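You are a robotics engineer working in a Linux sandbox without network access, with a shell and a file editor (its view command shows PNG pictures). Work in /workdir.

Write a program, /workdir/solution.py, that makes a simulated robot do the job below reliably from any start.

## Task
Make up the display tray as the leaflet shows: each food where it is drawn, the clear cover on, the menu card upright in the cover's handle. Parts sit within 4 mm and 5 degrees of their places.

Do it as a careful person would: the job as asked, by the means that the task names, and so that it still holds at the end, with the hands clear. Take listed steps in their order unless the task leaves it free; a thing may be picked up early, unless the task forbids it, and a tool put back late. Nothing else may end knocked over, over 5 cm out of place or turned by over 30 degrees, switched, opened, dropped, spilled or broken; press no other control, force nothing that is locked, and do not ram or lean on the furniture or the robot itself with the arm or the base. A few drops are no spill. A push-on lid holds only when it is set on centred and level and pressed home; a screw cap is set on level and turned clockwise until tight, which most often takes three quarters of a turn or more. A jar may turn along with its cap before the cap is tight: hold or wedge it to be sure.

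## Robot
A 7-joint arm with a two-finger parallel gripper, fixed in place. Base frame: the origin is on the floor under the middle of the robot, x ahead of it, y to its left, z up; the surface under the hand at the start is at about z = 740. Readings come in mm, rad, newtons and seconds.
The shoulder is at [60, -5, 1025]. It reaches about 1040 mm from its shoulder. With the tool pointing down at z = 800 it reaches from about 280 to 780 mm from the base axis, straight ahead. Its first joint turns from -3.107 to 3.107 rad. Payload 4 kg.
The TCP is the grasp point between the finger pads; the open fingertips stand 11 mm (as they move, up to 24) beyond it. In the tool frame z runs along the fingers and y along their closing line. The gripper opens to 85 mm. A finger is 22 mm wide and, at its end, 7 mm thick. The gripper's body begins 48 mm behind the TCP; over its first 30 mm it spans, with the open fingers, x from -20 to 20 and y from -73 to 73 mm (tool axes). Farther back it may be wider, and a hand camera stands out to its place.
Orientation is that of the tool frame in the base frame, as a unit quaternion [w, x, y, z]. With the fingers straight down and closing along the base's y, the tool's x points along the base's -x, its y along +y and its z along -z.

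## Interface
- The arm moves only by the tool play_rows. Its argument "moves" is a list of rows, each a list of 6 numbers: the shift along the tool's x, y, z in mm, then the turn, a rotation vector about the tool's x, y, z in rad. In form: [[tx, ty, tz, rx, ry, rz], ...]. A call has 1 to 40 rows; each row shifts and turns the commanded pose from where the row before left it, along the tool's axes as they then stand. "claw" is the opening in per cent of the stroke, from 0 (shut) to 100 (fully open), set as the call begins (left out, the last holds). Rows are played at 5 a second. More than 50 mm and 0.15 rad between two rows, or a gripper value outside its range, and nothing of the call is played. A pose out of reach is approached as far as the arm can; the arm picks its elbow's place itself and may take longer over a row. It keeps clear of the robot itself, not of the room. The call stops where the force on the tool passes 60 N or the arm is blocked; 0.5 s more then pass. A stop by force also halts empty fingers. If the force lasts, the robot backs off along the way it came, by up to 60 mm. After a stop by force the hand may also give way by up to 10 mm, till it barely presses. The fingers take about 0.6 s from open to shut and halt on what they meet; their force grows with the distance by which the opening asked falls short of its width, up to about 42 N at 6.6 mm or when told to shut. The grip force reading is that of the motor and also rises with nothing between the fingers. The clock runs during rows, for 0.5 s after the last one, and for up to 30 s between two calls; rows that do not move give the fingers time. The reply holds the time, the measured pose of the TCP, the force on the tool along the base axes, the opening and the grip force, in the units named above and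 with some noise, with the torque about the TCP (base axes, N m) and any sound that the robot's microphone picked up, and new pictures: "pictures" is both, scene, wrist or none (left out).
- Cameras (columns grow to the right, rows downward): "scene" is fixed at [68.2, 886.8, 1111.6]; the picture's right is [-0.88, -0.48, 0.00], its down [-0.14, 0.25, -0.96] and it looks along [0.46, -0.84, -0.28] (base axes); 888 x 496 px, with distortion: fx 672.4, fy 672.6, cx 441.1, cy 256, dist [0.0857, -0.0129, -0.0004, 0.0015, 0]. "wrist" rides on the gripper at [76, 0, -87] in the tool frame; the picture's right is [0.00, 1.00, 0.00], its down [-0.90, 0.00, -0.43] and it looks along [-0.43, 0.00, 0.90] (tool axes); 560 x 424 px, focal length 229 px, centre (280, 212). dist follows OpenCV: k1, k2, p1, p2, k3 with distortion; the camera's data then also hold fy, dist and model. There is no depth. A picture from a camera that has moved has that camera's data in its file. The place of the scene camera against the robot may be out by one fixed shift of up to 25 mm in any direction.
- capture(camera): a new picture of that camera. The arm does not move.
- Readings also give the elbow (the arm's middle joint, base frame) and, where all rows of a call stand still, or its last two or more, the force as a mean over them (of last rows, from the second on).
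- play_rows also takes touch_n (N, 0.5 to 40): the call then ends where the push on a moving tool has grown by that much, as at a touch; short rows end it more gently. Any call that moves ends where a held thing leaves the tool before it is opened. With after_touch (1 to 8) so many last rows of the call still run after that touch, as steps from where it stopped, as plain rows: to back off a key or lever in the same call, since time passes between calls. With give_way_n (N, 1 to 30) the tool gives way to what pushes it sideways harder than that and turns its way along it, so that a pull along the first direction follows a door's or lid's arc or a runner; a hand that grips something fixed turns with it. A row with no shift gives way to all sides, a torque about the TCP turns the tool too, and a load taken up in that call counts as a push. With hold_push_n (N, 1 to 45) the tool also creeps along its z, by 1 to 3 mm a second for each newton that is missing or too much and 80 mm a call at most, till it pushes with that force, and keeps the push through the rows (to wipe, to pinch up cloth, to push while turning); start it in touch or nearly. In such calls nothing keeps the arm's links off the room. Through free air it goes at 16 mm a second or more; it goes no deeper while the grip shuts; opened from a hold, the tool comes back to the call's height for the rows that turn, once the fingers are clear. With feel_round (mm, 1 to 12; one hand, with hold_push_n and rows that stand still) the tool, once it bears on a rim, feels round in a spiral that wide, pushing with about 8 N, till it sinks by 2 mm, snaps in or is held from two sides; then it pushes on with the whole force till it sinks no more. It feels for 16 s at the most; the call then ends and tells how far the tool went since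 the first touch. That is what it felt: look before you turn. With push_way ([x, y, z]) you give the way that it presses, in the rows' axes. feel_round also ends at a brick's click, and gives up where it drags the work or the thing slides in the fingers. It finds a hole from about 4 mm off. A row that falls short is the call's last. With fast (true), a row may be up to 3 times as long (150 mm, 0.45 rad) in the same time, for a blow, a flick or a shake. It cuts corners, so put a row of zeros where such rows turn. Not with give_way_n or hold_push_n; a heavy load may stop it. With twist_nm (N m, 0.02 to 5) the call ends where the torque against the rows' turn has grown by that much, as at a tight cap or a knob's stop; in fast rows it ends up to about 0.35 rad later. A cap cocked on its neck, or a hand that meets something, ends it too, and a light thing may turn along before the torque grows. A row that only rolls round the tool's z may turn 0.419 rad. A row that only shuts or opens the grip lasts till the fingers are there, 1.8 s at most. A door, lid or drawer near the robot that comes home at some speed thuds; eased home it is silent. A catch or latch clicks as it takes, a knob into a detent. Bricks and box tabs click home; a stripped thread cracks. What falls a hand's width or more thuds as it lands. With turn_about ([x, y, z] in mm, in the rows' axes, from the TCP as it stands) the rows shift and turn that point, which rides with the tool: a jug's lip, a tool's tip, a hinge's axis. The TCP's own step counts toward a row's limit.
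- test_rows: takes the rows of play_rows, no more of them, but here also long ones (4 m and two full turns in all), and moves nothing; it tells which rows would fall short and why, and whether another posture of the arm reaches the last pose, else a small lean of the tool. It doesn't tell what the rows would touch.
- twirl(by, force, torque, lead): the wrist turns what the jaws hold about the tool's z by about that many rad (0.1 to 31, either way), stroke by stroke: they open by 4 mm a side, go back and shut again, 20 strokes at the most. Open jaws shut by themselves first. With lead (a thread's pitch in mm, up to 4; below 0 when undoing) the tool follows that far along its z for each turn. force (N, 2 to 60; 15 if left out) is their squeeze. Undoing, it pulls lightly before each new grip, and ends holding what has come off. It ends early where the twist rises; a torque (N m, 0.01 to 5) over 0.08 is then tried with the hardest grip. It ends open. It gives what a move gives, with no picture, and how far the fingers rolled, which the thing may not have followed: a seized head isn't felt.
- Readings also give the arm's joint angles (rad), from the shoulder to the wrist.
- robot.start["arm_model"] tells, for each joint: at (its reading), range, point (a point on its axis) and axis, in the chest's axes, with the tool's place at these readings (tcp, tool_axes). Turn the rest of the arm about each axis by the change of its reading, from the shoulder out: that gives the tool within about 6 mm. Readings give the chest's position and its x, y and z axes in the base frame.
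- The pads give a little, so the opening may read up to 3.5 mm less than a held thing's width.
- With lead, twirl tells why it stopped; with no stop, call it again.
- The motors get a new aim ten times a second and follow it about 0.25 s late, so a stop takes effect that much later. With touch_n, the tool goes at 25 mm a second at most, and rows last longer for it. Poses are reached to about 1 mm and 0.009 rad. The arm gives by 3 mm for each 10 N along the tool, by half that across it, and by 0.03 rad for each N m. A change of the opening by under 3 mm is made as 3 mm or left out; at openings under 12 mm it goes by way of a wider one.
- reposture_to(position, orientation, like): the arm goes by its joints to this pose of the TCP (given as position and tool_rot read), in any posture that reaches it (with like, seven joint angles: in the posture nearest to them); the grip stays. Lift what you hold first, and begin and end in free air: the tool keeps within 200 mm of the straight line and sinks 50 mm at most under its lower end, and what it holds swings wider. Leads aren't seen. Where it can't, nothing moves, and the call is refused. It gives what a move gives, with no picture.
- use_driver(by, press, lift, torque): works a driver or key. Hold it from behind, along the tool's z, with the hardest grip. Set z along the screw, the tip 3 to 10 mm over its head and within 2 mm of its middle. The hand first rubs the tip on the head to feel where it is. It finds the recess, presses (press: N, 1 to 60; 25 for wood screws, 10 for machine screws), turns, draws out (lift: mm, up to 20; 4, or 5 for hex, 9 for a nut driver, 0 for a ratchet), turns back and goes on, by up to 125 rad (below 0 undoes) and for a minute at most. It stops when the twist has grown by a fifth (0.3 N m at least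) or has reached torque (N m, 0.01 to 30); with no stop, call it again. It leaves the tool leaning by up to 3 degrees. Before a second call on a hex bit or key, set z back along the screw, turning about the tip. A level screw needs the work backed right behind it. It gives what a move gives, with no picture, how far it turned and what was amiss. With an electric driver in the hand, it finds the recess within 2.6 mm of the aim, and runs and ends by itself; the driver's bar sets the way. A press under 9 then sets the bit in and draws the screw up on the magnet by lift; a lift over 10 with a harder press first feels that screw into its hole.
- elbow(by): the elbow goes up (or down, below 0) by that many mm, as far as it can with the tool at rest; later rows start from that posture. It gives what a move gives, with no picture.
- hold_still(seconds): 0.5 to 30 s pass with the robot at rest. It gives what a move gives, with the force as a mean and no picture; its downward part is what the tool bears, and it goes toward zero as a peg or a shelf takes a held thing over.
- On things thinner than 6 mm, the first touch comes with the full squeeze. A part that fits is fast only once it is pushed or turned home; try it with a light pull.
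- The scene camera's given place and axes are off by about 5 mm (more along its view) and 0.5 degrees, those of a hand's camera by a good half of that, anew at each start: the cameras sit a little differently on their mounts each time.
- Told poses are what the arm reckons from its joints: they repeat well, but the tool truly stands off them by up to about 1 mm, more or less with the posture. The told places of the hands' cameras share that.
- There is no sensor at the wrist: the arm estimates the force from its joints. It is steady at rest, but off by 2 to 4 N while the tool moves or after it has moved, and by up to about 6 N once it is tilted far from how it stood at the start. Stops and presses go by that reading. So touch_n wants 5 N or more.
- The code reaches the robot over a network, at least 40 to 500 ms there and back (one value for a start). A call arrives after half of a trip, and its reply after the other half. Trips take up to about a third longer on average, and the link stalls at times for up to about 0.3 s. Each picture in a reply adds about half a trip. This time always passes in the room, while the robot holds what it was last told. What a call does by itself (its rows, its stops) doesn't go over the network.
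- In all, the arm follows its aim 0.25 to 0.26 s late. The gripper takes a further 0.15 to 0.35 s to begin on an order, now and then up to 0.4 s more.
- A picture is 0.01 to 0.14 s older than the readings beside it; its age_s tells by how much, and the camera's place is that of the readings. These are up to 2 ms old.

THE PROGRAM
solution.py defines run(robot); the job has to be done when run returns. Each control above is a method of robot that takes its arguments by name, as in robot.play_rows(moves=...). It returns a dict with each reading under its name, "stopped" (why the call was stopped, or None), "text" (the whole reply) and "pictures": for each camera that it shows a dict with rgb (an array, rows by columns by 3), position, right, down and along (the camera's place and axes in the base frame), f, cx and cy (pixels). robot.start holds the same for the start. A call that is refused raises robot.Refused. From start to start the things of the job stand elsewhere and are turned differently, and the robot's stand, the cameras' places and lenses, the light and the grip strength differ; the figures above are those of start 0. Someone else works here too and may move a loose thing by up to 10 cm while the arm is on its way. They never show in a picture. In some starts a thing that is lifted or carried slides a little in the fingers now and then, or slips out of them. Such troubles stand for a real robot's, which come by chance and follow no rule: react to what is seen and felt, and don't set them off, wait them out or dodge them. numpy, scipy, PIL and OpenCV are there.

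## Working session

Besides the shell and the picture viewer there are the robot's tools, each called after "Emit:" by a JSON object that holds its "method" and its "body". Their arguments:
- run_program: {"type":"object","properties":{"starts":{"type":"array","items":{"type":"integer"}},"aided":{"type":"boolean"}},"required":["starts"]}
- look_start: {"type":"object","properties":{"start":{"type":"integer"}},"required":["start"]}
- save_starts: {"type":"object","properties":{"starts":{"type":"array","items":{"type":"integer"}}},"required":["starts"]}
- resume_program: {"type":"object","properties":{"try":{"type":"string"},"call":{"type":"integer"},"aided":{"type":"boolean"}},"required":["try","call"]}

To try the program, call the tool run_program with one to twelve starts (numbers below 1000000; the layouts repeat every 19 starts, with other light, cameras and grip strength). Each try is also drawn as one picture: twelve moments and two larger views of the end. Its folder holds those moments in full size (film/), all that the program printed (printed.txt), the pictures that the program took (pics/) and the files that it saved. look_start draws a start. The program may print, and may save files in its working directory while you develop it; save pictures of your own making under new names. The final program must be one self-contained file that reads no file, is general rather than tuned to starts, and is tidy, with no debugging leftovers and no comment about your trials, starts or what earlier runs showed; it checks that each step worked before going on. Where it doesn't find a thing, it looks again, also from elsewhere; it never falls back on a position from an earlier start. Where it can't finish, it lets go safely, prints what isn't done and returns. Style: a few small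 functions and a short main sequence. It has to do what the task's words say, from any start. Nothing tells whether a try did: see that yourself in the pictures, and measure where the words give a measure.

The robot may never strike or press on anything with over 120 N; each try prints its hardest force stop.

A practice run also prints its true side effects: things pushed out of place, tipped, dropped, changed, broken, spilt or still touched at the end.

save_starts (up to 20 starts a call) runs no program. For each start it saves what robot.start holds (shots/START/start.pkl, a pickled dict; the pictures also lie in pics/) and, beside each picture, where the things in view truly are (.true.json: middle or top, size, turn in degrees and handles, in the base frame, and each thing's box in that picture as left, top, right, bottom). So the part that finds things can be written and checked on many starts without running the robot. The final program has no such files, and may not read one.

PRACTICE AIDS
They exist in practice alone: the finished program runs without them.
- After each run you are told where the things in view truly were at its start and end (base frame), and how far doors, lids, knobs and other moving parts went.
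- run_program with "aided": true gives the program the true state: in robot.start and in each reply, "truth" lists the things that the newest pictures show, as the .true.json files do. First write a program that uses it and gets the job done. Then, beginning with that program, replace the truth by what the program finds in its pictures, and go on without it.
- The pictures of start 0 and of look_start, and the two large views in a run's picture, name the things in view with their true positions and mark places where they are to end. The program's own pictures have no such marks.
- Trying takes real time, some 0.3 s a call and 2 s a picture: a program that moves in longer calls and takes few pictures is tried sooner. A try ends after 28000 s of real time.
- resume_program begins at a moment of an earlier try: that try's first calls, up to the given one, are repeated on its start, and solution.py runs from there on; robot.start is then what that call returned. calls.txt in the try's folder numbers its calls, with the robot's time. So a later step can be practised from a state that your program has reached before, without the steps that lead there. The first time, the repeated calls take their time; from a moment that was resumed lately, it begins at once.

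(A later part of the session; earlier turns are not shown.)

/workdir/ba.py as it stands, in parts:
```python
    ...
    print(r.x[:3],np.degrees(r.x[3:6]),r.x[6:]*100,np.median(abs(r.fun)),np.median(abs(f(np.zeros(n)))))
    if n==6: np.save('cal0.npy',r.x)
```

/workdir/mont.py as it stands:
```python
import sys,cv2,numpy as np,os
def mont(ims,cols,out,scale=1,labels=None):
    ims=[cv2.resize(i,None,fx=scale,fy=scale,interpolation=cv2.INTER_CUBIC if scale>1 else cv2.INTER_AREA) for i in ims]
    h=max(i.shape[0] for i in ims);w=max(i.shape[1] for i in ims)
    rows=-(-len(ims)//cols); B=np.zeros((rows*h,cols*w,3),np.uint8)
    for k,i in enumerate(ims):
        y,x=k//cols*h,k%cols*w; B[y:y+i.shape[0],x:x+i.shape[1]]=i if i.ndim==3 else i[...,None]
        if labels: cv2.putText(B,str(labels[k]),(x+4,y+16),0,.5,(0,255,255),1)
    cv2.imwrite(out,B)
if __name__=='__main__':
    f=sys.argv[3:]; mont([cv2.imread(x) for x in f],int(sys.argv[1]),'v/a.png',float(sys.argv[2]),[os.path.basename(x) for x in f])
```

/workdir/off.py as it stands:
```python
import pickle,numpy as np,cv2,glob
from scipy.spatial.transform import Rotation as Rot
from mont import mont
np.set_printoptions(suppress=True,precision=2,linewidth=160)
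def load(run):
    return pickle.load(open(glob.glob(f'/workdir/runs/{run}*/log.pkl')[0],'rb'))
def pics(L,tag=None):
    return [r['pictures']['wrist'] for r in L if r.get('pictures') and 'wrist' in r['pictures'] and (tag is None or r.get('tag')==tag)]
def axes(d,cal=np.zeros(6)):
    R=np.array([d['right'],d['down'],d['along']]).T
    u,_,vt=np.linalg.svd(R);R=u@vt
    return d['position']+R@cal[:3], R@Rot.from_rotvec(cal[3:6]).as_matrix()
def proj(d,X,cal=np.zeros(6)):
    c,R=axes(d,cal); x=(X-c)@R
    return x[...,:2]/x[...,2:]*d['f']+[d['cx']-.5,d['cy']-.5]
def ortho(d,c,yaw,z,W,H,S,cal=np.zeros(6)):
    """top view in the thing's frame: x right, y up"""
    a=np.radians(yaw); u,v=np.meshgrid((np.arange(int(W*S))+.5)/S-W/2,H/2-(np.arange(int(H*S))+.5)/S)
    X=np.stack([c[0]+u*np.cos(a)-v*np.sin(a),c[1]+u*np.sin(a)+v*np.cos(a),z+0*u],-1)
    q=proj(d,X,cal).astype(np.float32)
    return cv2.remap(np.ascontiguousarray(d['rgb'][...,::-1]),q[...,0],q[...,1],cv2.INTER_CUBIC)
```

Emit:
{"method": "run_program", "body": {"starts": [0,1,3,4,5], "aided": true}}

```text
start 0: the program ran to its end; ended at 197 s after 94 calls; force stops 0; side effects: show chicken broken; picture: runs/007_start0/film.png
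truly, at the start (base frame, mm): display tray middle [442.0, -10.0, 763.0], turned -46.0 degrees; rice block middle [604.0, 473.0, 763.0], turned 8.0 degrees; vegetable fritter middle [618.0, 392.0, 755.0], turned -62.0 degrees; fried chicken piece middle [624.0, 311.0, 759.0], turned 15.0 degrees; tempeh finger middle [498.0, 479.0, 753.0], turned 6.0 degrees; tempeh finger middle [507.0, 426.0, 753.0], turned 11.0 degrees; corn round middle [513.0, 362.0, 761.0], turned -82.0 degrees; watermelon block middle [525.0, 291.0, 757.0], turned -86.0 degrees; clear tray cover middle [556.0, -341.0, 776.0], turned -94.0 degrees; menu card middle [761.0, 279.0, 778.0], turned -84.0 degrees; leaflet middle [866.0, -48.0, 873.0], turned -89.0 degrees
truly, at the end (base frame, mm): display tray middle [442.0, -10.0, 763.0], turned -46.0 degrees; rice block middle [604.0, 473.0, 763.0], turned 8.0 degrees; vegetable fritter middle [618.0, 392.0, 755.0], turned -62.0 degrees; fried chicken piece middle [625.0, 311.0, 759.0], turned 15.0 degrees; tempeh finger middle [498.0, 479.0, 753.0], turned 6.0 degrees; tempeh finger middle [507.0, 426.0, 753.0], turned 11.0 degrees; corn round middle [513.0, 362.0, 761.0], turned -82.0 degrees; watermelon block middle [525.0, 291.0, 757.0], turned -86.0 degrees; clear tray cover middle [556.0, -341.0, 776.0], turned -94.0 degrees; menu card middle [761.0, 279.0, 778.0], turned -84.0 degrees; portion pan middle [562.0, 389.0, 746.0], turned -82.0 degrees; card stand middle [762.0, 280.0, 751.0], turned 6.0 degrees; leaflet middle [866.0, -48.0, 873.0], turned -89.0 degrees
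level 2
home [499.7, -0.6, 1050.1] [-0.052, 0.089, -0.051, 1.817, 0.003, 0.887, -0.002] 7.9
rice block 54.0:54.0/0.0 53.0:53.2/0.5 52.0:51.6/3.9
   carried 51.6 4.7 [0.   0.   0.33] 0.0 0
   after [76.0, 54.0, 38.0]
watermelon block 41.0:41.2/0.1 40.4:40.4/1.0 39.8:40.0/2.1
   carried 40.0 1.5 [ 0.    1.   -0.49] 0.0 0
   after [41.0, 53.0, 26.0]
tempeh finger 26.0:26.0/0.0 25.6:26.0/0.1 25.2:25.6/1.7 24.8:25.2/2.8
   carried 25.2 3.0 [-1.    0.    1.01] 0.0 0
   after [58.0, 26.0, 19.0]
vegetable fritter 50.0:50.0/0.0 48.8:49.2/0.7 47.6:47.6/0.7 46.4:46.8/1.1 45.2:44.8/1.8 44.0:44.0/2.4
   carried 44.0 2.4 [ 0.    1.   -0.91] 0.0 0
   after [55.0, 50.0, 22.0]
   stop stopped in row 3: the held thing left the tool; th
fried chicken piece 47.0:46.8/0.1 46.2:46.8/0.1 45.4:45.6/0.1 44.6:44.8/0.8 43.8:44.4/1.3 43.0:43.2/0.1 42.2:42.0/0.1 41.4:41.2/0.7 40.6:40.8/1.2 39.8:40.4/2.3
   carried 40.4 2.3 [ 1.    0.   -0.39] 0.0 0
   after [71.0, 48.0, 30.0]

start 1: the program ran to its end; ended at 252 s after 157 calls; force stops 0; side effects: show rice broken; show fritter broken; show melon broken; picture: runs/007_start1/film.png
truly, at the start (base frame, mm): display tray middle [555.0, -120.0, 763.0], turned -92.0 degrees; rice block middle [565.0, 280.0, 763.0], turned 22.0 degrees; vegetable fritter middle [599.0, 206.0, 755.0], turned -48.0 degrees; fried chicken piece middle [626.0, 129.0, 759.0], turned 29.0 degrees; tempeh finger middle [461.0, 259.0, 753.0], turned 20.0 degrees; tempeh finger middle [484.0, 210.0, 753.0], turned 25.0 degrees; corn round middle [506.0, 150.0, 761.0], turned -68.0 degrees; watermelon block middle [536.0, 84.0, 757.0], turned -72.0 degrees; clear tray cover middle [624.0, -451.0, 776.0], turned -114.0 degrees; menu card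 middle [764.0, 63.0, 778.0], turned -58.0 degrees
truly, at the end (base frame, mm): display tray middle [555.0, -120.0, 763.0], turned -92.0 degrees; rice block middle [566.0, 280.0, 763.0], turned 22.0 degrees; vegetable fritter middle [599.0, 207.0, 755.0], turned -47.0 degrees; fried chicken piece middle [627.0, 129.0, 759.0], turned 31.0 degrees; tempeh finger middle [461.0, 259.0, 753.0], turned 20.0 degrees; tempeh finger middle [484.0, 210.0, 753.0], turned 25.0 degrees; corn round middle [506.0, 150.0, 761.0], turned -68.0 degrees; watermelon block middle [536.0, 83.0, 757.0], turned -72.0 degrees; clear tray cover middle [624.0, -451.0, 776.0], turned -114.0 degrees; menu card middle [764.0, 63.0, 778.0], turned -58.0 degrees; portion pan middle [547.0, 188.0, 746.0], turned -68.0 degrees; card stand middle [765.0, 64.0, 751.0], turned 32.0 degrees; leaflet middle [964.0, -128.0, 873.0], turned -88.0 degrees
level 4
home [500.1, 0.6, 1049.9] [-0.187, 0.096, -0.202, 1.812, 0.028, 0.888, -0.023] 7.1
   stop stopped in row 3: the held thing left the tool; th
   stop stopped in row 3: the held thing left the tool; th
   stop stopped in row 3: the held thing left the tool; th
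rice block 54.0:54.5/0.0 53.0:53.1/0.4 52.0:52.9/1.8 51.0:51.3/0.3 50.0:50.4/1.5 49.0:49.2/1.3 48.0:48.8/2.1 47.0:48.3/3.8 46.0:48.1/6.2
   carried 48.1 5.4 [ 1.    0.   -1.67] 0.0 0
   after [76.0, 54.0, 38.0]
   stop stopped in row 3: the held thing left the tool; th
   stop stopped in row 3: the held thing left the tool; th
watermelon block 41.0:41.2/0.1 40.4:40.7/0.3 39.8:40.5/1.8 39.2:40.0/2.1 38.6:39.6/3.2 38.0:38.4/0.0 37.4:37.5/0.1 36.8:36.8/1.2 36.2:36.3/2.3 35.6:36.3/2.5 35.0:36.1/3.1 34.4:36.1/4.1
   carried 36.1 3.7 [ 0.    0.   -0.49] 0.0 0
   after [41.0, 53.0, 26.0]
   stop stopped in row 3: the held thing left the tool; th
tempeh finger 26.0:26.0/0.8 25.6:26.0/0.0 25.2:25.5/1.5 24.8:25.5/3.0 24.4:25.5/3.8 24.0:25.3/3.3 23.6:24.4/2.6 23.2:23.9/2.6 22.8:23.9/3.3 22.4:22.8/33.1
go  [461. 259. 820.] err [  0.1  -0.7 -18.2] [ 0.1  0.1 -0.2] F [-1.2, 1.7, -0.6] gap 22.3 0.0 [ 0.4  0.7 -0.2  1.7  0.2  0.7 -0.4] stopped in row 2: the held thing left the tool; the commanded pose is now the measured one {'stopped in row 2': 'the held thing left the tool; the commanded pose is now the measured one'}
   carried 22.3 0.1 [  0.    -1.   -46.99] 0.0 0
   after [58.0, 26.0, 19.0]
   stop stopped in row 3: the held thing left the tool; th
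   stop stopped in row 3: the held thing left the tool; th
vegetable fritter 50.0:50.4/0.0 48.8:48.8/0.7 47.6:48.1/1.3 46.4:45.5/1.8 45.2:46.0/1.5 44.0:43.9/3.3 42.8:43.2/3.3 41.6:42.1/2.0 40.4:41.6/1.7 39.2:39.6/3.4 38.0:38.9/3.2 36.8:38.4/4.2
   carried 38.4 4.1 [-1.    1.    0.09] 1.0 0
   after [55.0, 50.0, 22.0]
   stop stopped in row 3: the held thing left the tool; th
   stop stopped in row 3: the held thing left the tool; th
fried chicken piece 47.0:46.7/0.0 46.2:46.7/0.0 45.4:46.0/0.2 44.6:45.3/0.4 43.8:44.9/2.6 43.0:42.8/0.5 42.2:42.8/1.8 41.4:42.3/2.0 40.6:42.3/3.9 39.8:42.1/5.2
   carried 42.1 5.2 [ 1.    0.   -0.39] 2.0 0
   after [71.0, 48.0, 30.0]

start 3: the program ran to its end; ended at 232 s after 135 calls; force stops 0; side effects: show fritter broken; show chicken broken; picture: runs/007_start3/film.png
truly, at the start (base frame, mm): display tray middle [595.0, -70.0, 763.0], turned -95.0 degrees; rice block middle [571.0, 429.0, 763.0], turned 1.0 degrees; vegetable fritter middle [576.0, 347.0, 755.0], turned -69.0 degrees; fried chicken piece middle [574.0, 266.0, 759.0], turned 8.0 degrees; tempeh finger middle [467.0, 446.0, 753.0], turned -1.0 degrees; tempeh finger middle [470.0, 393.0, 753.0], turned 4.0 degrees; corn round middle [469.0, 328.0, 761.0], turned -89.0 degrees; watermelon block middle [473.0, 257.0, 757.0], turned -93.0 degrees; clear tray cover middle [640.0, -391.0, 776.0], turned 98.0 degrees; menu card middle [783.0, 185.0, 778.0], turned -88.0 degrees
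truly, at the end (base frame, mm): display tray middle [595.0, -70.0, 763.0], turned -95.0 degrees; rice block middle [572.0, 429.0, 763.0], turned 1.0 degrees; vegetable fritter middle [575.0, 349.0, 755.0], turned -70.0 degrees; fried chicken piece middle [574.0, 266.0, 759.0], turned 9.0 degrees; tempeh finger middle [467.0, 446.0, 753.0], turned -1.0 degrees; tempeh finger middle [470.0, 393.0, 753.0], turned 4.0 degrees; corn round middle [469.0, 328.0, 761.0], turned -89.0 degrees; watermelon block middle [473.0, 257.0, 757.0], turned -93.0 degrees; clear tray cover middle [640.0, -391.0, 776.0], turned 98.0 degrees; menu card middle [783.0, 185.0, 778.0], turned -88.0 degrees; portion pan middle [521.0, 350.0, 746.0], turned -89.0 degrees; card stand middle [784.0, 185.0, 751.0], turned 2.0 degrees; leaflet middle [929.0, -10.0, 873.0], turned -90.0 degrees
level 6
home [499.6, -0.1, 1050.1] [-0.086, 0.089, -0.089, 1.815, 0.012, 0.887, -0.01] 7.7
   stop stopped in row 3: the held thing left the tool; th
   stop stopped in row 3: the held thing left the tool; th
rice block 54.0:54.0/0.0 53.0:53.6/0.7 52.0:52.7/2.9 51.0:51.7/0.4 50.0:50.0/6.0
   carried 50.0 5.5 [1.   0.   0.33] 0.0 0
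   after [76.0, 54.0, 38.0]
watermelon block 41.0:41.6/0.0 40.4:40.9/0.2 39.8:40.0/2.0 39.2:39.6/2.5 38.6:39.6/3.1 38.0:39.6/3.5 37.4:38.9/5.8 36.8:38.3/6.8
   carried 38.3 6.7 [ 0.    0.   -0.49] 0.0 0
   after [41.0, 53.0, 26.0]
tempeh finger 26.0:25.9/0.1 25.6:25.6/1.7 25.2:25.6/0.2 24.8:25.6/2.2 24.4:25.2/3.1 24.0:25.2/3.5 23.6:25.2/3.9 23.2:24.8/6.6
   carried 24.8 6.6 [-1.    0.    0.01] 0.0 0
   after [58.0, 26.0, 19.0]
   stop stopped in row 3: the held thing left the tool; th
vegetable fritter 50.0:50.4/0.0 48.8:49.7/0.6 47.6:48.1/1.3 46.4:44.8/2.3 45.2:44.5/2.2 44.0:43.9/2.7 42.8:43.2/3.5 41.6:42.5/3.8 40.4:40.9/2.0 39.2:40.0/3.1 38.0:38.9/3.6 36.8:37.6/6.0
   carried 37.6 5.2 [-1.    2.   -0.91] -1.0 0
   after [55.0, 50.0, 22.0]
   stop stopped in row 3: the held thing left the tool; th
fried chicken piece 47.0:47.2/0.0 46.2:46.1/0.0 45.4:45.2/0.1 44.6:45.2/0.0 43.8:44.8/1.2 43.0:43.2/0.0 42.2:42.8/1.0 41.4:42.5/1.9 40.6:41.9/4.5 39.8:40.0/0.1 39.0:40.0/3.2 38.2:39.6/12.9
   carried 40.0 4.2 [0.   0.   0.61] 1.0 0
   after [71.0, 48.0, 30.0]

start 4: the program ran to its end; ended at 313 s after 160 calls; force stops 0; side effects: show fritter broken; show chicken broken; picture: runs/007_start4/film.png
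truly, at the start (base frame, mm): display tray middle [511.0, -93.0, 763.0], turned 73.0 degrees; rice block middle [551.0, 345.0, 763.0], turned 22.0 degrees; vegetable fritter middle [585.0, 271.0, 755.0], turned -48.0 degrees; fried chicken piece middle [612.0, 194.0, 759.0], turned 29.0 degrees; tempeh finger middle [447.0, 323.0, 753.0], turned 20.0 degrees; tempeh finger middle [470.0, 274.0, 753.0], turned 25.0 degrees; corn round middle [492.0, 214.0, 761.0], turned -68.0 degrees; watermelon block middle [522.0, 148.0, 757.0], turned -72.0 degrees; clear tray cover middle [589.0, -445.0, 776.0], turned -28.0 degrees; menu card middle [770.0, 27.0, 778.0], turned -97.0 degrees
truly, at the end (base frame, mm): display tray middle [511.0, -93.0, 763.0], turned 73.0 degrees; rice block middle [551.0, 345.0, 763.0], turned 22.0 degrees; vegetable fritter middle [586.0, 271.0, 755.0], turned -48.0 degrees; fried chicken piece middle [613.0, 195.0, 759.0], turned 30.0 degrees; tempeh finger middle [446.0, 323.0, 753.0], turned 19.0 degrees; tempeh finger middle [470.0, 274.0, 753.0], turned 25.0 degrees; corn round middle [492.0, 214.0, 761.0], turned -68.0 degrees; watermelon block middle [521.0, 148.0, 757.0], turned -72.0 degrees; clear tray cover middle [589.0, -445.0, 776.0], turned -28.0 degrees; menu card middle [770.0, 27.0, 778.0], turned -97.0 degrees; portion pan middle [533.0, 253.0, 746.0], turned -68.0 degrees; card stand middle [771.0, 26.0, 751.0], turned -7.0 degrees; leaflet middle [927.0, -120.0, 873.0], turned -90.0 degrees
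level 8
home [500.2, 0.1, 1050.2] [-0.063, 0.093, -0.063, 1.81, 0.003, 0.894, 0.002] 9.0
   stop stopped in row 3: the held thing left the tool; th
rice block 54.0:54.3/0.2 53.0:53.6/0.2 52.0:53.2/1.2 51.0:52.4/3.8 50.0:52.0/5.0 49.0:51.6/5.7 48.0:51.2/8.9
   carried 51.2 8.4 [-1.    0.   -2.67] 0.0 0
   after [76.0, 54.0, 38.0]
watermelon block 41.0:40.8/0.4 40.4:40.8/0.1 39.8:40.4/1.6 39.2:40.0/1.7 38.6:40.0/2.7 38.0:39.3/4.7 37.4:39.3/5.4 36.8:38.7/6.2 36.2:38.7/7.1 35.6:38.4/8.5
   carried 38.4 8.7 [-1.    0.   -0.49] 0.0 0
   after [41.0, 53.0, 26.0]
tempeh finger 26.0:26.0/0.1 25.6:26.0/0.1 25.2:25.6/1.4 24.8:25.2/2.0 24.4:25.2/3.1 24.0:25.2/3.1 23.6:25.2/3.2 23.2:24.8/5.6 22.8:24.8/6.0 22.4:24.8/6.3 22.0:24.8/6.3 21.6:24.4/8.6
   carried 24.4 9.2 [-1.    0.   -0.99] -1.0 0
   after [58.0, 26.0, 19.0]
   stop stopped in row 3: the held thing left the tool; th
vegetable fritter 50.0:50.1/0.1 48.8:49.1/0.5 47.6:46.8/0.8 46.4:47.2/1.9 45.2:46.4/0.8 44.0:44.9/1.7 42.8:43.9/2.9 41.6:42.8/2.7 40.4:41.6/4.3 39.2:40.8/5.9 38.0:40.4/6.8 36.8:38.7/4.9 35.6:38.0/6.5 34.4:36.8/6.0
   carried 36.8 6.1 [0.   0.   1.09] -1.0 0
   after [55.0, 50.0, 22.0]
   stop stopped in row 3: the held thing left the tool; th
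fried chicken piece 47.0:47.2/0.1 46.2:46.0/0.1 45.4:45.2/0.1 44.6:45.2/0.0 43.8:44.9/1.1 43.0:43.6/0.0 42.2:42.4/0.2 41.4:41.6/0.0 40.6:40.8/1.0 39.8:40.8/1.6 39.0:40.4/1.6 38.2:40.0/4.9 37.4:39.6/5.4 36.6:39.6/6.4 35.8:39.3/8.4
   carried 39.3 8.4 [ 1.    1.   -0.39] 1.0 0
   after [71.0, 48.0, 30.0]

start 5: the program ran to its end; ended at 277 s after 164 calls; force stops 0; side effects: show fritter broken; picture: runs/007_start5/film.png
truly, at the start (base frame, mm): display tray middle [579.0, 43.0, 763.0], turned -86.0 degrees; rice block middle [624.0, 433.0, 763.0], turned -14.0 degrees; vegetable fritter middle [608.0, 353.0, 755.0], turned -84.0 degrees; fried chicken piece middle [585.0, 275.0, 759.0], turned -7.0 degrees; tempeh finger middle [528.0, 477.0, 753.0], turned -16.0 degrees; tempeh finger middle [517.0, 424.0, 753.0], turned -11.0 degrees; corn round middle [500.0, 362.0, 761.0], turned -104.0 degrees; watermelon block middle [485.0, 292.0, 757.0], turned -108.0 degrees; clear tray cover middle [484.0, -294.0, 776.0], turned 111.0 degrees; menu card middle [734.0, 353.0, 778.0], turned -99.0 degrees
truly, at the end (base frame, mm): display tray middle [579.0, 43.0, 763.0], turned -86.0 degrees; rice block middle [624.0, 433.0, 763.0], turned -14.0 degrees; vegetable fritter middle [608.0, 354.0, 755.0], turned -84.0 degrees; fried chicken piece middle [586.0, 275.0, 759.0], turned -5.0 degrees; tempeh finger middle [528.0, 477.0, 753.0], turned -17.0 degrees; tempeh finger middle [517.0, 424.0, 753.0], turned -11.0 degrees; corn round middle [500.0, 362.0, 761.0], turned -104.0 degrees; watermelon block middle [485.0, 292.0, 757.0], turned -109.0 degrees; clear tray cover middle [484.0, -294.0, 776.0], turned 111.0 degrees;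 menu card middle [734.0, 353.0, 778.0], turned -99.0 degrees; portion pan middle [555.0, 369.0, 746.0], turned -104.0 degrees; card stand middle [735.0, 353.0, 751.0], turned -9.0 degrees; leaflet middle [883.0, -24.0, 873.0], turned -84.0 degrees
level 11
home [499.7, -0.2, 1049.9] [-0.127, 0.094, -0.134, 1.812, 0.017, 0.892, -0.01] 7.9
   stop stopped in row 3: the held thing left the tool; th
rice block 54.0:54.0/0.1 53.0:53.6/0.8 52.0:52.9/2.4 51.0:52.5/2.9 50.0:52.2/4.6 49.0:51.1/8.6 48.0:51.1/10.4 47.0:50.7/13.6
   carried 50.7 12.8 [ 0.    0.   -1.67] 0.0 0
   after [76.0, 54.0, 38.0]
watermelon block 41.0:41.1/0.6 40.4:40.3/0.8 39.8:40.0/2.3 39.2:39.6/2.1 38.6:39.6/3.1 38.0:39.6/3.7 37.4:38.9/4.8 36.8:38.9/5.9 36.2:38.5/7.0 35.6:38.1/11.0
   carried 38.1 10.6 [ 0.    0.   -1.49] -1.0 0
   after [41.0, 53.0, 26.0]
tempeh finger 26.0:26.3/0.0 25.6:25.9/0.3 25.2:25.5/2.2 24.8:25.5/3.0 24.4:25.2/3.1 24.0:25.2/3.7 23.6:24.8/3.6 23.2:24.8/3.9 22.8:24.4/5.8 22.4:24.4/6.2 22.0:24.4/7.5 21.6:24.4/7.0 21.2:24.1/10.1 20.8:24.1/11.2
   carried 24.1 10.5 [0.   1.   0.01] -1.0 0
   after [58.0, 26.0, 19.0]
   stop stopped in row 3: the held thing left the tool; th
vegetable fritter 50.0:50.3/0.1 48.8:48.8/0.0 47.6:48.1/0.6 46.4:45.1/1.4 45.2:45.9/1.5 44.0:44.8/2.0 42.8:43.7/3.2 41.6:42.2/3.2 40.4:41.4/4.9 39.2:40.7/5.2 38.0:40.0/5.0 36.8:39.2/5.8 35.6:37.7/5.7 34.4:35.1/1.4
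   carried 35.1 1.2 [0.   1.   0.09] 0.0 0
   after [55.0, 50.0, 22.0]
   stop stopped in row 3: the held thing left the tool; th
fried chicken piece 47.0:46.6/0.1 46.2:46.6/0.0 45.4:45.9/0.0 44.6:45.1/0.4 43.8:44.4/1.3 43.0:44.0/2.9 42.2:41.4/3.0 41.4:42.2/1.8 40.6:41.4/2.4 39.8:41.1/4.7 39.0:40.7/7.4 38.2:40.7/7.1 37.4:40.7/9.6 36.6:40.3/11.0
   carried 40.3 10.7 [ 0.    0.   -2.39] 2.0 0
   after [71.0, 48.0, 30.0]
```

```bash
cd /workdir; cat > eng.py <<'EOF'
from off import *
def ring(a,b,r,n=4):
    t=np.linspace(0,np.pi/2,n); q=np.c_[a-r+r*np.cos(t),b-r+r*np.sin(t)]
    return np.vstack([q,q[::-1]*[-1,1],-q,q[::-1]*[1,-1]])
def polar(r):
    t=np.arange(len(r))*2*np.pi/len(r); return np.c_[np.cos(t),np.sin(t)]*np.array(r)[:,None]
def wire(rings):
    R=np.array(rings)
    return np.concatenate([np.stack([R,np.roll(R,-1,1)],2).reshape(-1,2,3),np.stack([R[:-1],R[1:]],2).reshape(-1,2,3)])
def at(xy,z): return np.c_[xy,np.full(len(xy),z)]
def cross(a,b): return a[...,0]*b[...,1]-a[...,1]*b[...,0]
def place(X,p):
    return X@Rot.from_euler('z',p[3],degrees=True).as_matrix().T+p[:3]
def contour(E,p,d,cal,mid,n=90):
    q=proj(d,place(E.reshape(-1,3),p),cal).reshape(-1,2,2); c=proj(d,place(mid[None],p),cal)[0]
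    t=np.arange(n)*2*np.pi/n+.01; ray=np.c_[np.cos(t),np.sin(t)][:,None]
    a,e=q[:,0]-c,q[:,1]-q[:,0]
    den=cross(ray,e)+1e-12; far=cross(a,e)/den; s=cross(a,ray)/den
    k=np.argmax(np.where((s>=0)&(s<=1),far,-1),1); s=s[np.arange(n),k]
    N=e[k][:,::-1]*[1,-1]; N/=np.linalg.norm(N,axis=1,keepdims=True); N*=np.sign((N*ray[:,0]).sum(1))[:,None]
    return k,s,N
def profile(img,uv,N,s):
    g=(uv[:,None]+N[:,None]*s[None,:,None]).astype(np.float32)
    return cv2.remap(img,g[...,0],g[...,1],cv2.INTER_CUBIC,borderMode=cv2.BORDER_REPLICATE)
def edges(d,uv,N,R,kind):
    if 'f32' not in d: d['f32']=d['rgb'].astype(np.float32)
    s=np.arange(-R-3,R+3.01,.25); P=profile(d['f32'],uv,N,s)
    G=np.linalg.norm(P[:,14:-10]-P[:,10:-14],axis=2)
    S=P.sum(2)+30
    if kind=='warm': f=(P[...,0]-P[...,2])/S/.2
    elif kind=='green': f=-(P[...,1]-P[...,0]/2-P[...,2]/2)/S/.05
    elif kind=='blue': f=(P[...,2]-P[...,0])/S/.1
    else: f=None
    gate=1 if f is None else np.clip(f[:,4:-20]-f[:,20:-4],0,1)
    sc=G*gate; k=np.argmax(sc[:,1:-1],1)+1; i=np.arange(len(k))
    a,b,c=sc[i,k-1],sc[i,k],sc[i,k+1]
    off=s[12:-12][k]+.25*np.clip((a-c)/(2*(a-2*b+c)-1e-9),-1,1)
    ok=(uv[:,0]>4)&(uv[:,0]<555)&(uv[:,1]>4)&((uv[:,1]<243)|((abs(uv[:,0]-280)<70)&(uv[:,1]<340)))&(b>8)
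    return off,ok
EOF
cat > fitshape.py <<'EOF'
from eng import *
from scipy.optimize import least_squares
cal=np.load('cal0.npy');L=load('006');P=pics(L,'food')
def learn(build,x0,p0,mid,kind,prior,P=P,free=(0,1,3),its=(4,3,2,2,1.5,1.5),n=120):
    x=np.r_[x0,np.zeros(len(free))]; m=len(x0)
    def pose(x): p=np.array(p0,float); p[list(free)]+=x[m:]; return p
    for R in its:
        obs=[]
        for d in P:
            q=proj(d,place(mid[None],pose(x)),cal)[0]
            if not(20<q[0]<540 and 20<q[1]<235): continue
            E=build(x[:m]); k,s,N=contour(E,pose(x),d,cal,mid,n)
            X=E[k,0]+(E[k,1]-E[k,0])*s[:,None]; uv=proj(d,place(X,pose(x)),cal); off,ok=edges(d,uv,N,R,kind)
            sc=np.linalg.norm(d['position']-p0[:3])/d['f']
            obs.append((d,k[ok],s[ok],N[ok],(uv+N*off[:,None])[ok],sc,axes(d,cal)))
        def f(x):
            E=place(build(x[:m]).reshape(-1,3),pose(x)).reshape(-1,2,3); out=[]
            for d,k,s,N,t,sc,(c,Rc) in obs:
                y=(E[k,0]+(E[k,1]-E[k,0])*s[:,None]-c)@Rc
                out.append(((y[:,:2]/y[:,2:]*d['f']+[279.5,211.5]-t)*N).sum(1)*sc)
            return np.concatenate(out+[prior(x[:m])])
        r=least_squares(f,x,loss='soft_l1',f_scale=.3,max_nfev=8); x=r.x
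    print('  views',len(obs),'median',np.median(abs(r.fun)).round(2),'p90',np.percentile(abs(r.fun),90).round(2),'pose',pose(x))
    return x[:m],pose(x)
def show(E,p,mid,P=P):
    out=[]
    for d in P:
        q=proj(d,place(mid[None],p),cal)[0]
        if not(70<q[0]<490 and 55<q[1]<205): continue
        k,s,N=contour(E,p,d,cal,mid,120); uv=proj(d,place(E[k,0]+(E[k,1]-E[k,0])*s[:,None],p),cal)
        im=cv2.resize(cv2.getRectSubPix(np.ascontiguousarray(d['rgb'][...,::-1]),(120,100),tuple(map(float,q))),None,fx=2.6,fy=2.6,interpolation=cv2.INTER_CUBIC)
        for u in (uv-q+[60,50])*2.6-.5: cv2.circle(im,tuple(np.round(u).astype(int)),0,(255,255,0),1)
        out.append(im)
    return out[::max(1,len(out)//6)][:6]
def sup(a,b,e,n=32):
    t=np.arange(n)*2*np.pi/n; return np.c_[a*np.sign(np.cos(t))*abs(np.cos(t))**e,b*np.sign(np.sin(t))*abs(np.sin(t))**e]
if __name__=='__main__':
    ims=[];res={}
    def loaf(h):
        def b(x):
            return wire([at(sup(x[0],x[1],x[2],16)*s,z) for z,s in [(0,x[3]),(h/2-x[5],x[4]),(h/2,1),(h/2+x[5],x[4]),(h,x[3])]])
        return b
    for name,x0,p0,h,kind in [('rice',[38,27,.45,.7,.92,12],[604,473,744,8],38,None),('tempeh',[29,13,.35,.75,.95,6],[498,479,744,6],19,'warm'),('tempeh2',[29,13,.35,.75,.95,6],[507,426,744,11],19,'warm')]:
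        mid=np.array([0,0,h/2]);x,p=learn(loaf(h),x0,p0,mid,kind,lambda x:np.zeros(0)); print(name,x); 
        if name!='tempeh2': ims+=show(loaf(h)(x),p,mid)
    n=40
    Z=[0,2.5,6,11,16,19.5,22]
    def frit(x): return wire([at(polar(x[:n])*s,z) for z,s in zip(Z,[*x[n:n+3],1,*x[n+3:n+6]])])
    t=np.arange(n)*2*np.pi/n; mid=np.array([0,0,11.])
    x,p=learn(frit,np.r_[1/np.hypot(np.cos(t)/27,np.sin(t)/25),.5,.75,.92,.92,.75,.5],[618,392,744,-62],mid,'warm',lambda x:.3*(np.roll(x[:n],1)+np.roll(x[:n],-1)-2*x[:n]),free=())
    print('fritter',x[:n].round(1).tolist(),x[n:]); ims+=show(frit(x),p,mid); res['fritter']=x
    Z2=[0,3,8,15,22,27,30]
    def chick(x):
        body=wire([at(polar(x[:n])*s+[-6,0],z) for z,s in zip(Z2,[*x[n:n+3],1,*x[n+3:n+6]])])
        bone=wire([np.c_[np.full(8,u),polar([r]*8)+x[n+6:n+8]] for u,r in [(20,x[n+8]),(30,x[n+9]),(35.5,x[n+10])]])
        return np.concatenate([body,bone])
    mid=np.array([0,0,15.])
    x,p=learn(chick,np.r_[1/np.hypot(np.cos(t)/29,np.sin(t)/22),.5,.75,.92,.92,.75,.5,1,13,5.5,6.3,2.5],[624,311,744,15],mid,'warm',lambda x:.3*(np.roll(x[:n],1)+np.roll(x[:n],-1)-2*x[:n]),free=(),its=(8,6,4,3,2,2,1.5))
    print('chicken',x[:n].round(1).tolist(),x[n:]); ims+=show(chick(x),p,mid); res['chicken']=x
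    for k in (12,14):
      for yaw in (-82,-82+180/k):
        def corn(x): return wire([at(polar([x[0],x[1]]*k)*s,z) for z,s in [(0,x[2]),(x[3],1)]])
        mid=np.array([0,0,17.]);x,p=learn(corn,[23,21.5,1,34],[513,362,744,yaw],mid,'warm',lambda x:np.zeros(0)); print('corn',k,x)
        if yaw==-82 and k==14: ims+=show(corn(x),p,mid)
    def mel(x): return wire([at(ring(x[0],x[1],1,2),z) for z in (x[2],x[3])])
    mid=np.array([0,0,13.]);x,p=learn(mel,[20.5,26.5,0,26],[525,291,744,-86],mid,None,lambda x:np.zeros(0)); print('melon',x); ims+=show(mel(x),p,mid)
    mont(ims,6,'v/a.png'); pickle.dump(res,open('shapes.pkl','wb'))
EOF
time python3 fitshape.py
```

```text
  views 16 median 0.43 p90 1.23 pose [602.83 472.27 744.     7.28]
rice [38.82 27.85  0.56  0.63  0.91 13.15]
  views 14 median 0.36 p90 0.87 pose [497.32 478.5  744.     5.97]
tempeh [29.34 13.1   0.34  0.72  0.92  6.15]
  views 22 median 0.31 p90 0.9 pose [506.44 425.28 744.    10.85]
tempeh2 [29.37 13.21  0.35  0.67  0.92  5.7 ]
  views 21 median 0.42 p90 1.09 pose [618. 392. 744. -62.]
fritter [24.8, 26.5, 26.8, 26.8, 26.1, 25.3, 25.3, 25.2, 24.8, 23.3, 22.9, 25.3, 27.1, 27.6, 27.4, 27.6, 28.4, 28.7, 28.4, 28.1, 27.7, 27.6, 27.3, 26.9, 27.5, 27.4, 27.4, 27.1, 26.7, 25.8, 25.1, 24.9, 25.3, 25.9, 26.7, 26.9, 27.2, 27.1, 26.6, 24.5] [0.5  0.75 0.97 0.97 1.   0.5 ]
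  views 17 median 0.42 p90 1.18 pose [624. 311. 744.  15.]
chicken [30.8, 30.9, 29.3, 28.4, 26.6, 25.7, 23.6, 22.6, 22.0, 22.1, 22.0, 22.4, 24.6, 26.9, 27.6, 28.4, 29.2, 28.3, 27.3, 28.0, 27.7, 28.3, 29.9, 29.2, 29.5, 28.1, 27.1, 25.2, 23.8, 21.7, 20.2, 19.0, 19.1, 19.7, 20.3, 21.1, 22.4, 23.6, 25.9, 28.4] [ 0.5   0.91  1.01  0.97  0.77  0.5   0.91 13.98  6.39  7.15  3.02]
  views 24 median 0.55 p90 1.19 pose [512.84 361.52 744.   -78.67]
corn 12 [22.75 22.62  0.99 32.15]
  views 24 median 0.55 p90 1.18 pose [512.83 361.53 744.   -71.7 ]
corn 12 [22.84 22.4   0.99 32.27]
  views 24 median 0.37 p90 0.9 pose [512.84 361.52 744.   -82.35]
corn 14 [21.71 23.33  0.99 32.36]
  views 24 median 0.37 p90 0.92 pose [512.84 361.52 744.   -69.5 ]
corn 14 [23.33 21.71  0.99 32.36]
  views 22 median 0.31 p90 0.99 pose [524.61 290.64 744.   -86.5 ]
melon [20.52 26.68  1.21 24.4 ]
real	0m5.318s
user	0m9.468s
sys	0m0.352s
```

View /workdir/v/a.png

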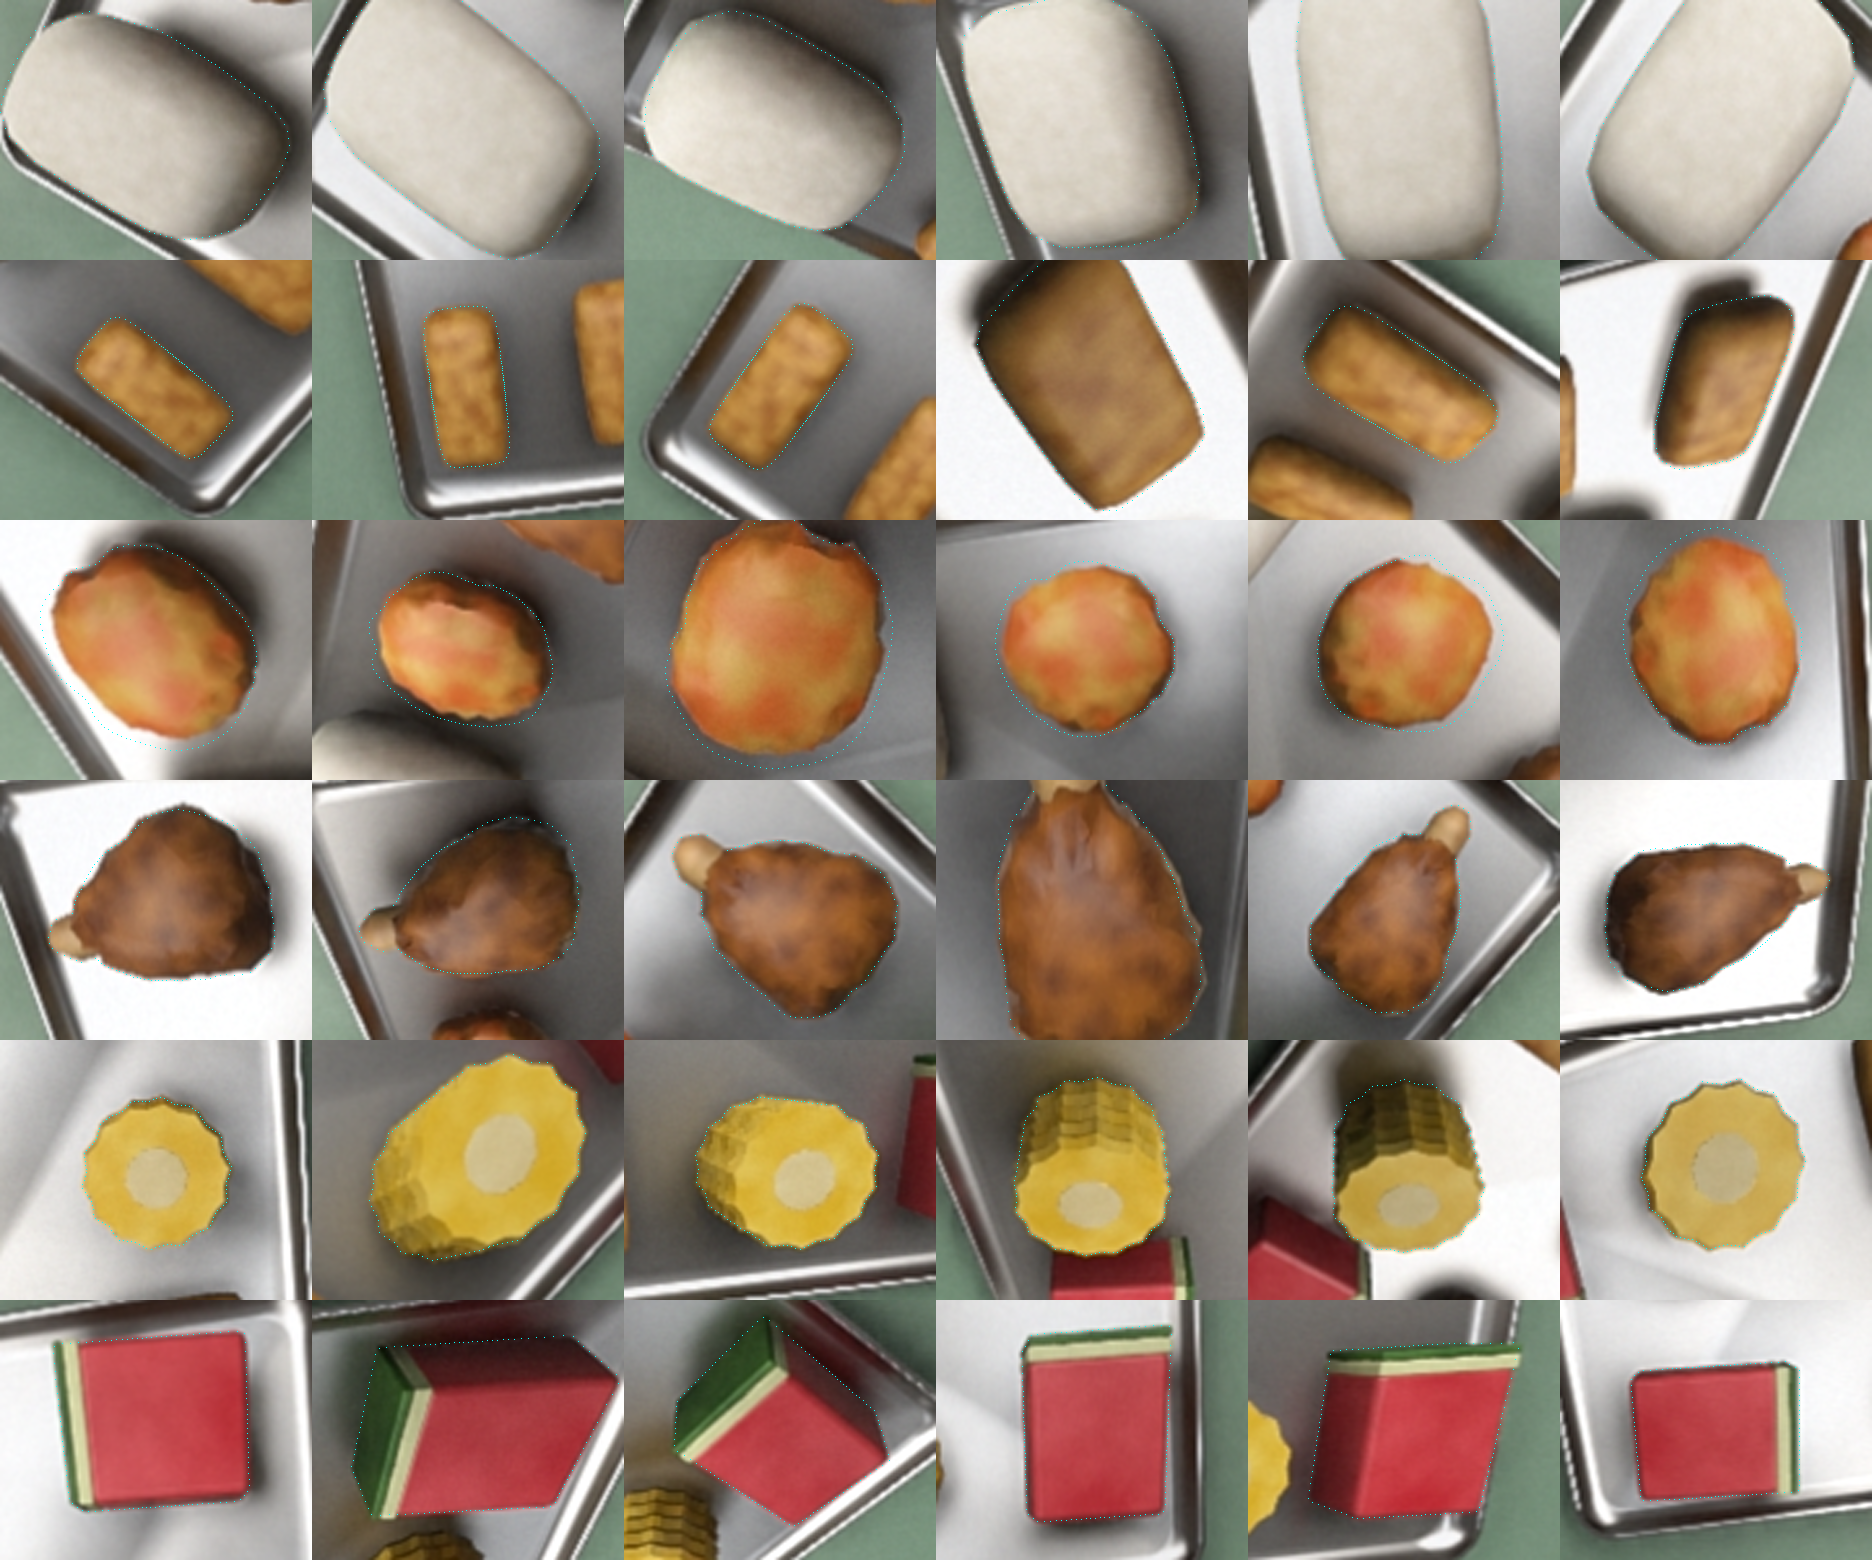

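```bash
cd /workdir; cat > fit2.py <<'EOF'
from fitshape import *
import copy
def loaf(a,b,e,s0,s1,dz,h): return wire([at(sup(a,b,e,16)*s,z) for z,s in [(0,s0),(h/2-dz,s1),(h/2,1),(h/2+dz,s1),(h,s0)]])
T=loaf(29.2,13.1,.35,.7,.92,6,19)
known=[(T,[497.3,478.5,743.6,6],9.5,'warm'),(T,[506.4,425.3,743.6,11],9.5,'warm'),
 (wire([at(polar([21.7,23.2]*14),z) for z in (0,34)]),[512.8,361.5,743.6,-82.3],17,'warm'),
 (wire([at(ring(20.5,26.6,1,2),z) for z in (0,26)]),[524.6,290.6,743.6,-86.4],13,None),
 (loaf(38.4,27.4,.5,.66,.91,13,38),[603,472.4,743.6,7.6],19,None)]
Q=[]
for d in P:
    d=dict(d); p0=d['position'].copy()
    for R in (4,3,2,1.5):
        obs=[]
        for E,p,h,kind in known:
            p=np.array(p); k,s,N=contour(E,p,d,cal,np.array([0,0,h]),60); X=place(E[k,0]+(E[k,1]-E[k,0])*s[:,None],p); uv=proj(d,X,cal); off,ok=edges(d,uv,N,R,kind)
            obs.append((X[ok],N[ok],(uv+N*off[:,None])[ok]))
        X,N,t=[np.concatenate(o) for o in zip(*obs)]
        r=least_squares(lambda x:np.r_[((proj({**d,'position':p0+x},X,cal)-t)*N).sum(1),x*.5],d['position']-p0,loss='soft_l1',f_scale=.3); d['position']=p0+r.x
    print(r.x,len(X),np.median(abs(r.fun)).round(2))
    Q.append(d)
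pickle.dump(Q,open('Q.pkl','wb'))
EOF
python3 fit2.py
```

```text
[-0.16  0.02  0.13] 259 0.3
[ 0.04 -1.14  1.18] 223 0.44
[ 0.02 -0.71  0.49] 180 0.49
[0.08 0.2  0.3 ] 223 0.41
[ 0.36 -0.29  0.38] 257 0.34
[ 0.14 -0.43  0.27] 189 0.5
[-0.11 -0.16 -0.13] 270 0.38
[ 0.07 -0.39  0.23] 218 0.31
[-0.21 -0.33  0.28] 256 0.44
[-0.43  0.17 -0.46] 284 0.52
[ 0.15 -0.18  0.01] 272 0.27
[-0.39  0.35 -0.54] 278 0.47
[ 0.09 -0.08 -0.02] 222 0.45
[-0.09 -0.26  0.35] 290 0.44
[ 0.25  0.34 -0.84] 213 0.24
[-0.08 -0.   -0.19] 273 0.5
[-0.05 -0.13 -0.22] 240 0.43
[0.31 0.18 0.24] 149 0.21
[ 0.35 -0.14  0.9 ] 219 0.5
[-0.3   0.07  0.16] 180 0.56
[-0.16  0.09  0.33] 300 0.44
[-0.06  0.04 -0.65] 229 0.28
[-0.12 -0.12  0.56] 266 0.4
[-0.75  0.07  0.17] 126 0.57
[ 0.14 -0.01  0.52] 222 0.75
[-0.25  0.08 -0.41] 267 0.42
[ 0.14 -0.92 -0.78] 195 0.33
[-0.28  0.19 -0.39] 283 0.29
[-0.07 -0.02  0.03] 235 0.38
[ 0.39  0.22 -0.74] 250 0.54
[-0.35  0.22  0.34] 270 0.42
```

```bash
cd /workdir; cat >> fit2.py <<'EOF'
rows=[]
for d in Q:
    for j,(E,p,h,kind) in enumerate(known):
        p=np.array(p); k,s,N=contour(E,p,d,cal,np.array([0,0,h]),60); X=place(E[k,0]+(E[k,1]-E[k,0])*s[:,None],p); uv=proj(d,X,cal); off,ok=edges(d,uv,N,2.5,kind)
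        pr=profile(d['f32'],uv,N,np.array([-2.5,2.5])).mean(2); c=uv-[279.5,211.5]; r=np.linalg.norm(c,axis=1)
        rows.append(np.c_[off,pr,r,(c*N).sum(1)/r,np.full(len(r),j),X[:,2]-744][ok])
A=np.concatenate(rows)
print('by contrast');
for lo,hi in [(-255,-100),(-100,-50),(-50,-20),(-20,20),(20,50),(50,100),(100,150),(150,255)]:
    m=(A[:,2]-A[:,1]>lo)&(A[:,2]-A[:,1]<=hi); print(lo,hi,m.sum(),np.percentile(A[m,0],[25,50,75]))
print('radial')
for lo in range(0,320,40):
    m=(A[:,3]>lo)&(A[:,3]<lo+40); print(lo,m.sum(),np.median(A[m&(A[:,4]>.7),0]).round(2),np.median(A[m&(A[:,4]<-.7),0]).round(2))
for j in range(5):
    m=A[:,5]==j; print(j,[(z,np.median(A[m&(A[:,6]>=z-1)&(A[:,6]<z+5),0]).round(2)) for z in range(0,38,6) if (m&(A[:,6]>=z-1)&(A[:,6]<z+5)).sum()>20])
EOF
python3 fit2.py | tail -24
```

```text
[-0.35  0.22  0.34] 270 0.42
by contrast
-255 -100 240 [-0.34  0.21  0.69]
-100 -50 602 [-0.51 -0.01  0.47]
-50 -20 867 [-0.81 -0.06  0.4 ]
-20 20 2262 [-0.67 -0.09  0.41]
20 50 1174 [-0.36  0.05  0.45]
50 100 1246 [-0.23  0.05  0.32]
100 150 761 [-0.19  0.09  0.37]
150 255 276 [-0.38 -0.1   0.23]
radial
0 856 -0.15 -0.19
40 2055 -0.05 0.01
80 1683 0.07 0.02
120 1142 -0.08 0.03
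160 863 -0.02 0.15
200 526 0.03 -0.02
240 234 0.27 0.04
280 63 0.89 nan
0 [(0, np.float64(0.16)), (6, np.float64(0.12)), (12, np.float64(0.37)), (18, np.float64(0.09))]
1 [(0, np.float64(0.04)), (6, np.float64(0.17)), (12, np.float64(0.14)), (18, np.float64(0.09))]
2 [(0, np.float64(-0.63)), (6, np.float64(0.04)), (12, np.float64(0.04)), (18, np.float64(0.04)), (24, np.float64(0.08)), (30, np.float64(-0.41))]
3 [(0, np.float64(-0.27)), (6, np.float64(0.11)), (12, np.float64(0.19)), (18, np.float64(0.07)), (24, np.float64(-0.37))]
4 [(0, np.float64(0.7)), (6, np.float64(0.61)), (12, np.float64(0.55)), (18, np.float64(0.46)), (24, np.float64(0.23)), (30, np.float64(0.1)), (36, np.float64(0.02))]
numpy/_core/fromnumeric.py:3860: RuntimeWarning: Mean of empty slice.
  return _methods._mean(a, axis=axis, dtype=dtype,
numpy/_core/_methods.py:144: RuntimeWarning: invalid value encountered in scalar divide
  ret = ret.dtype.type(ret / rcount)
```

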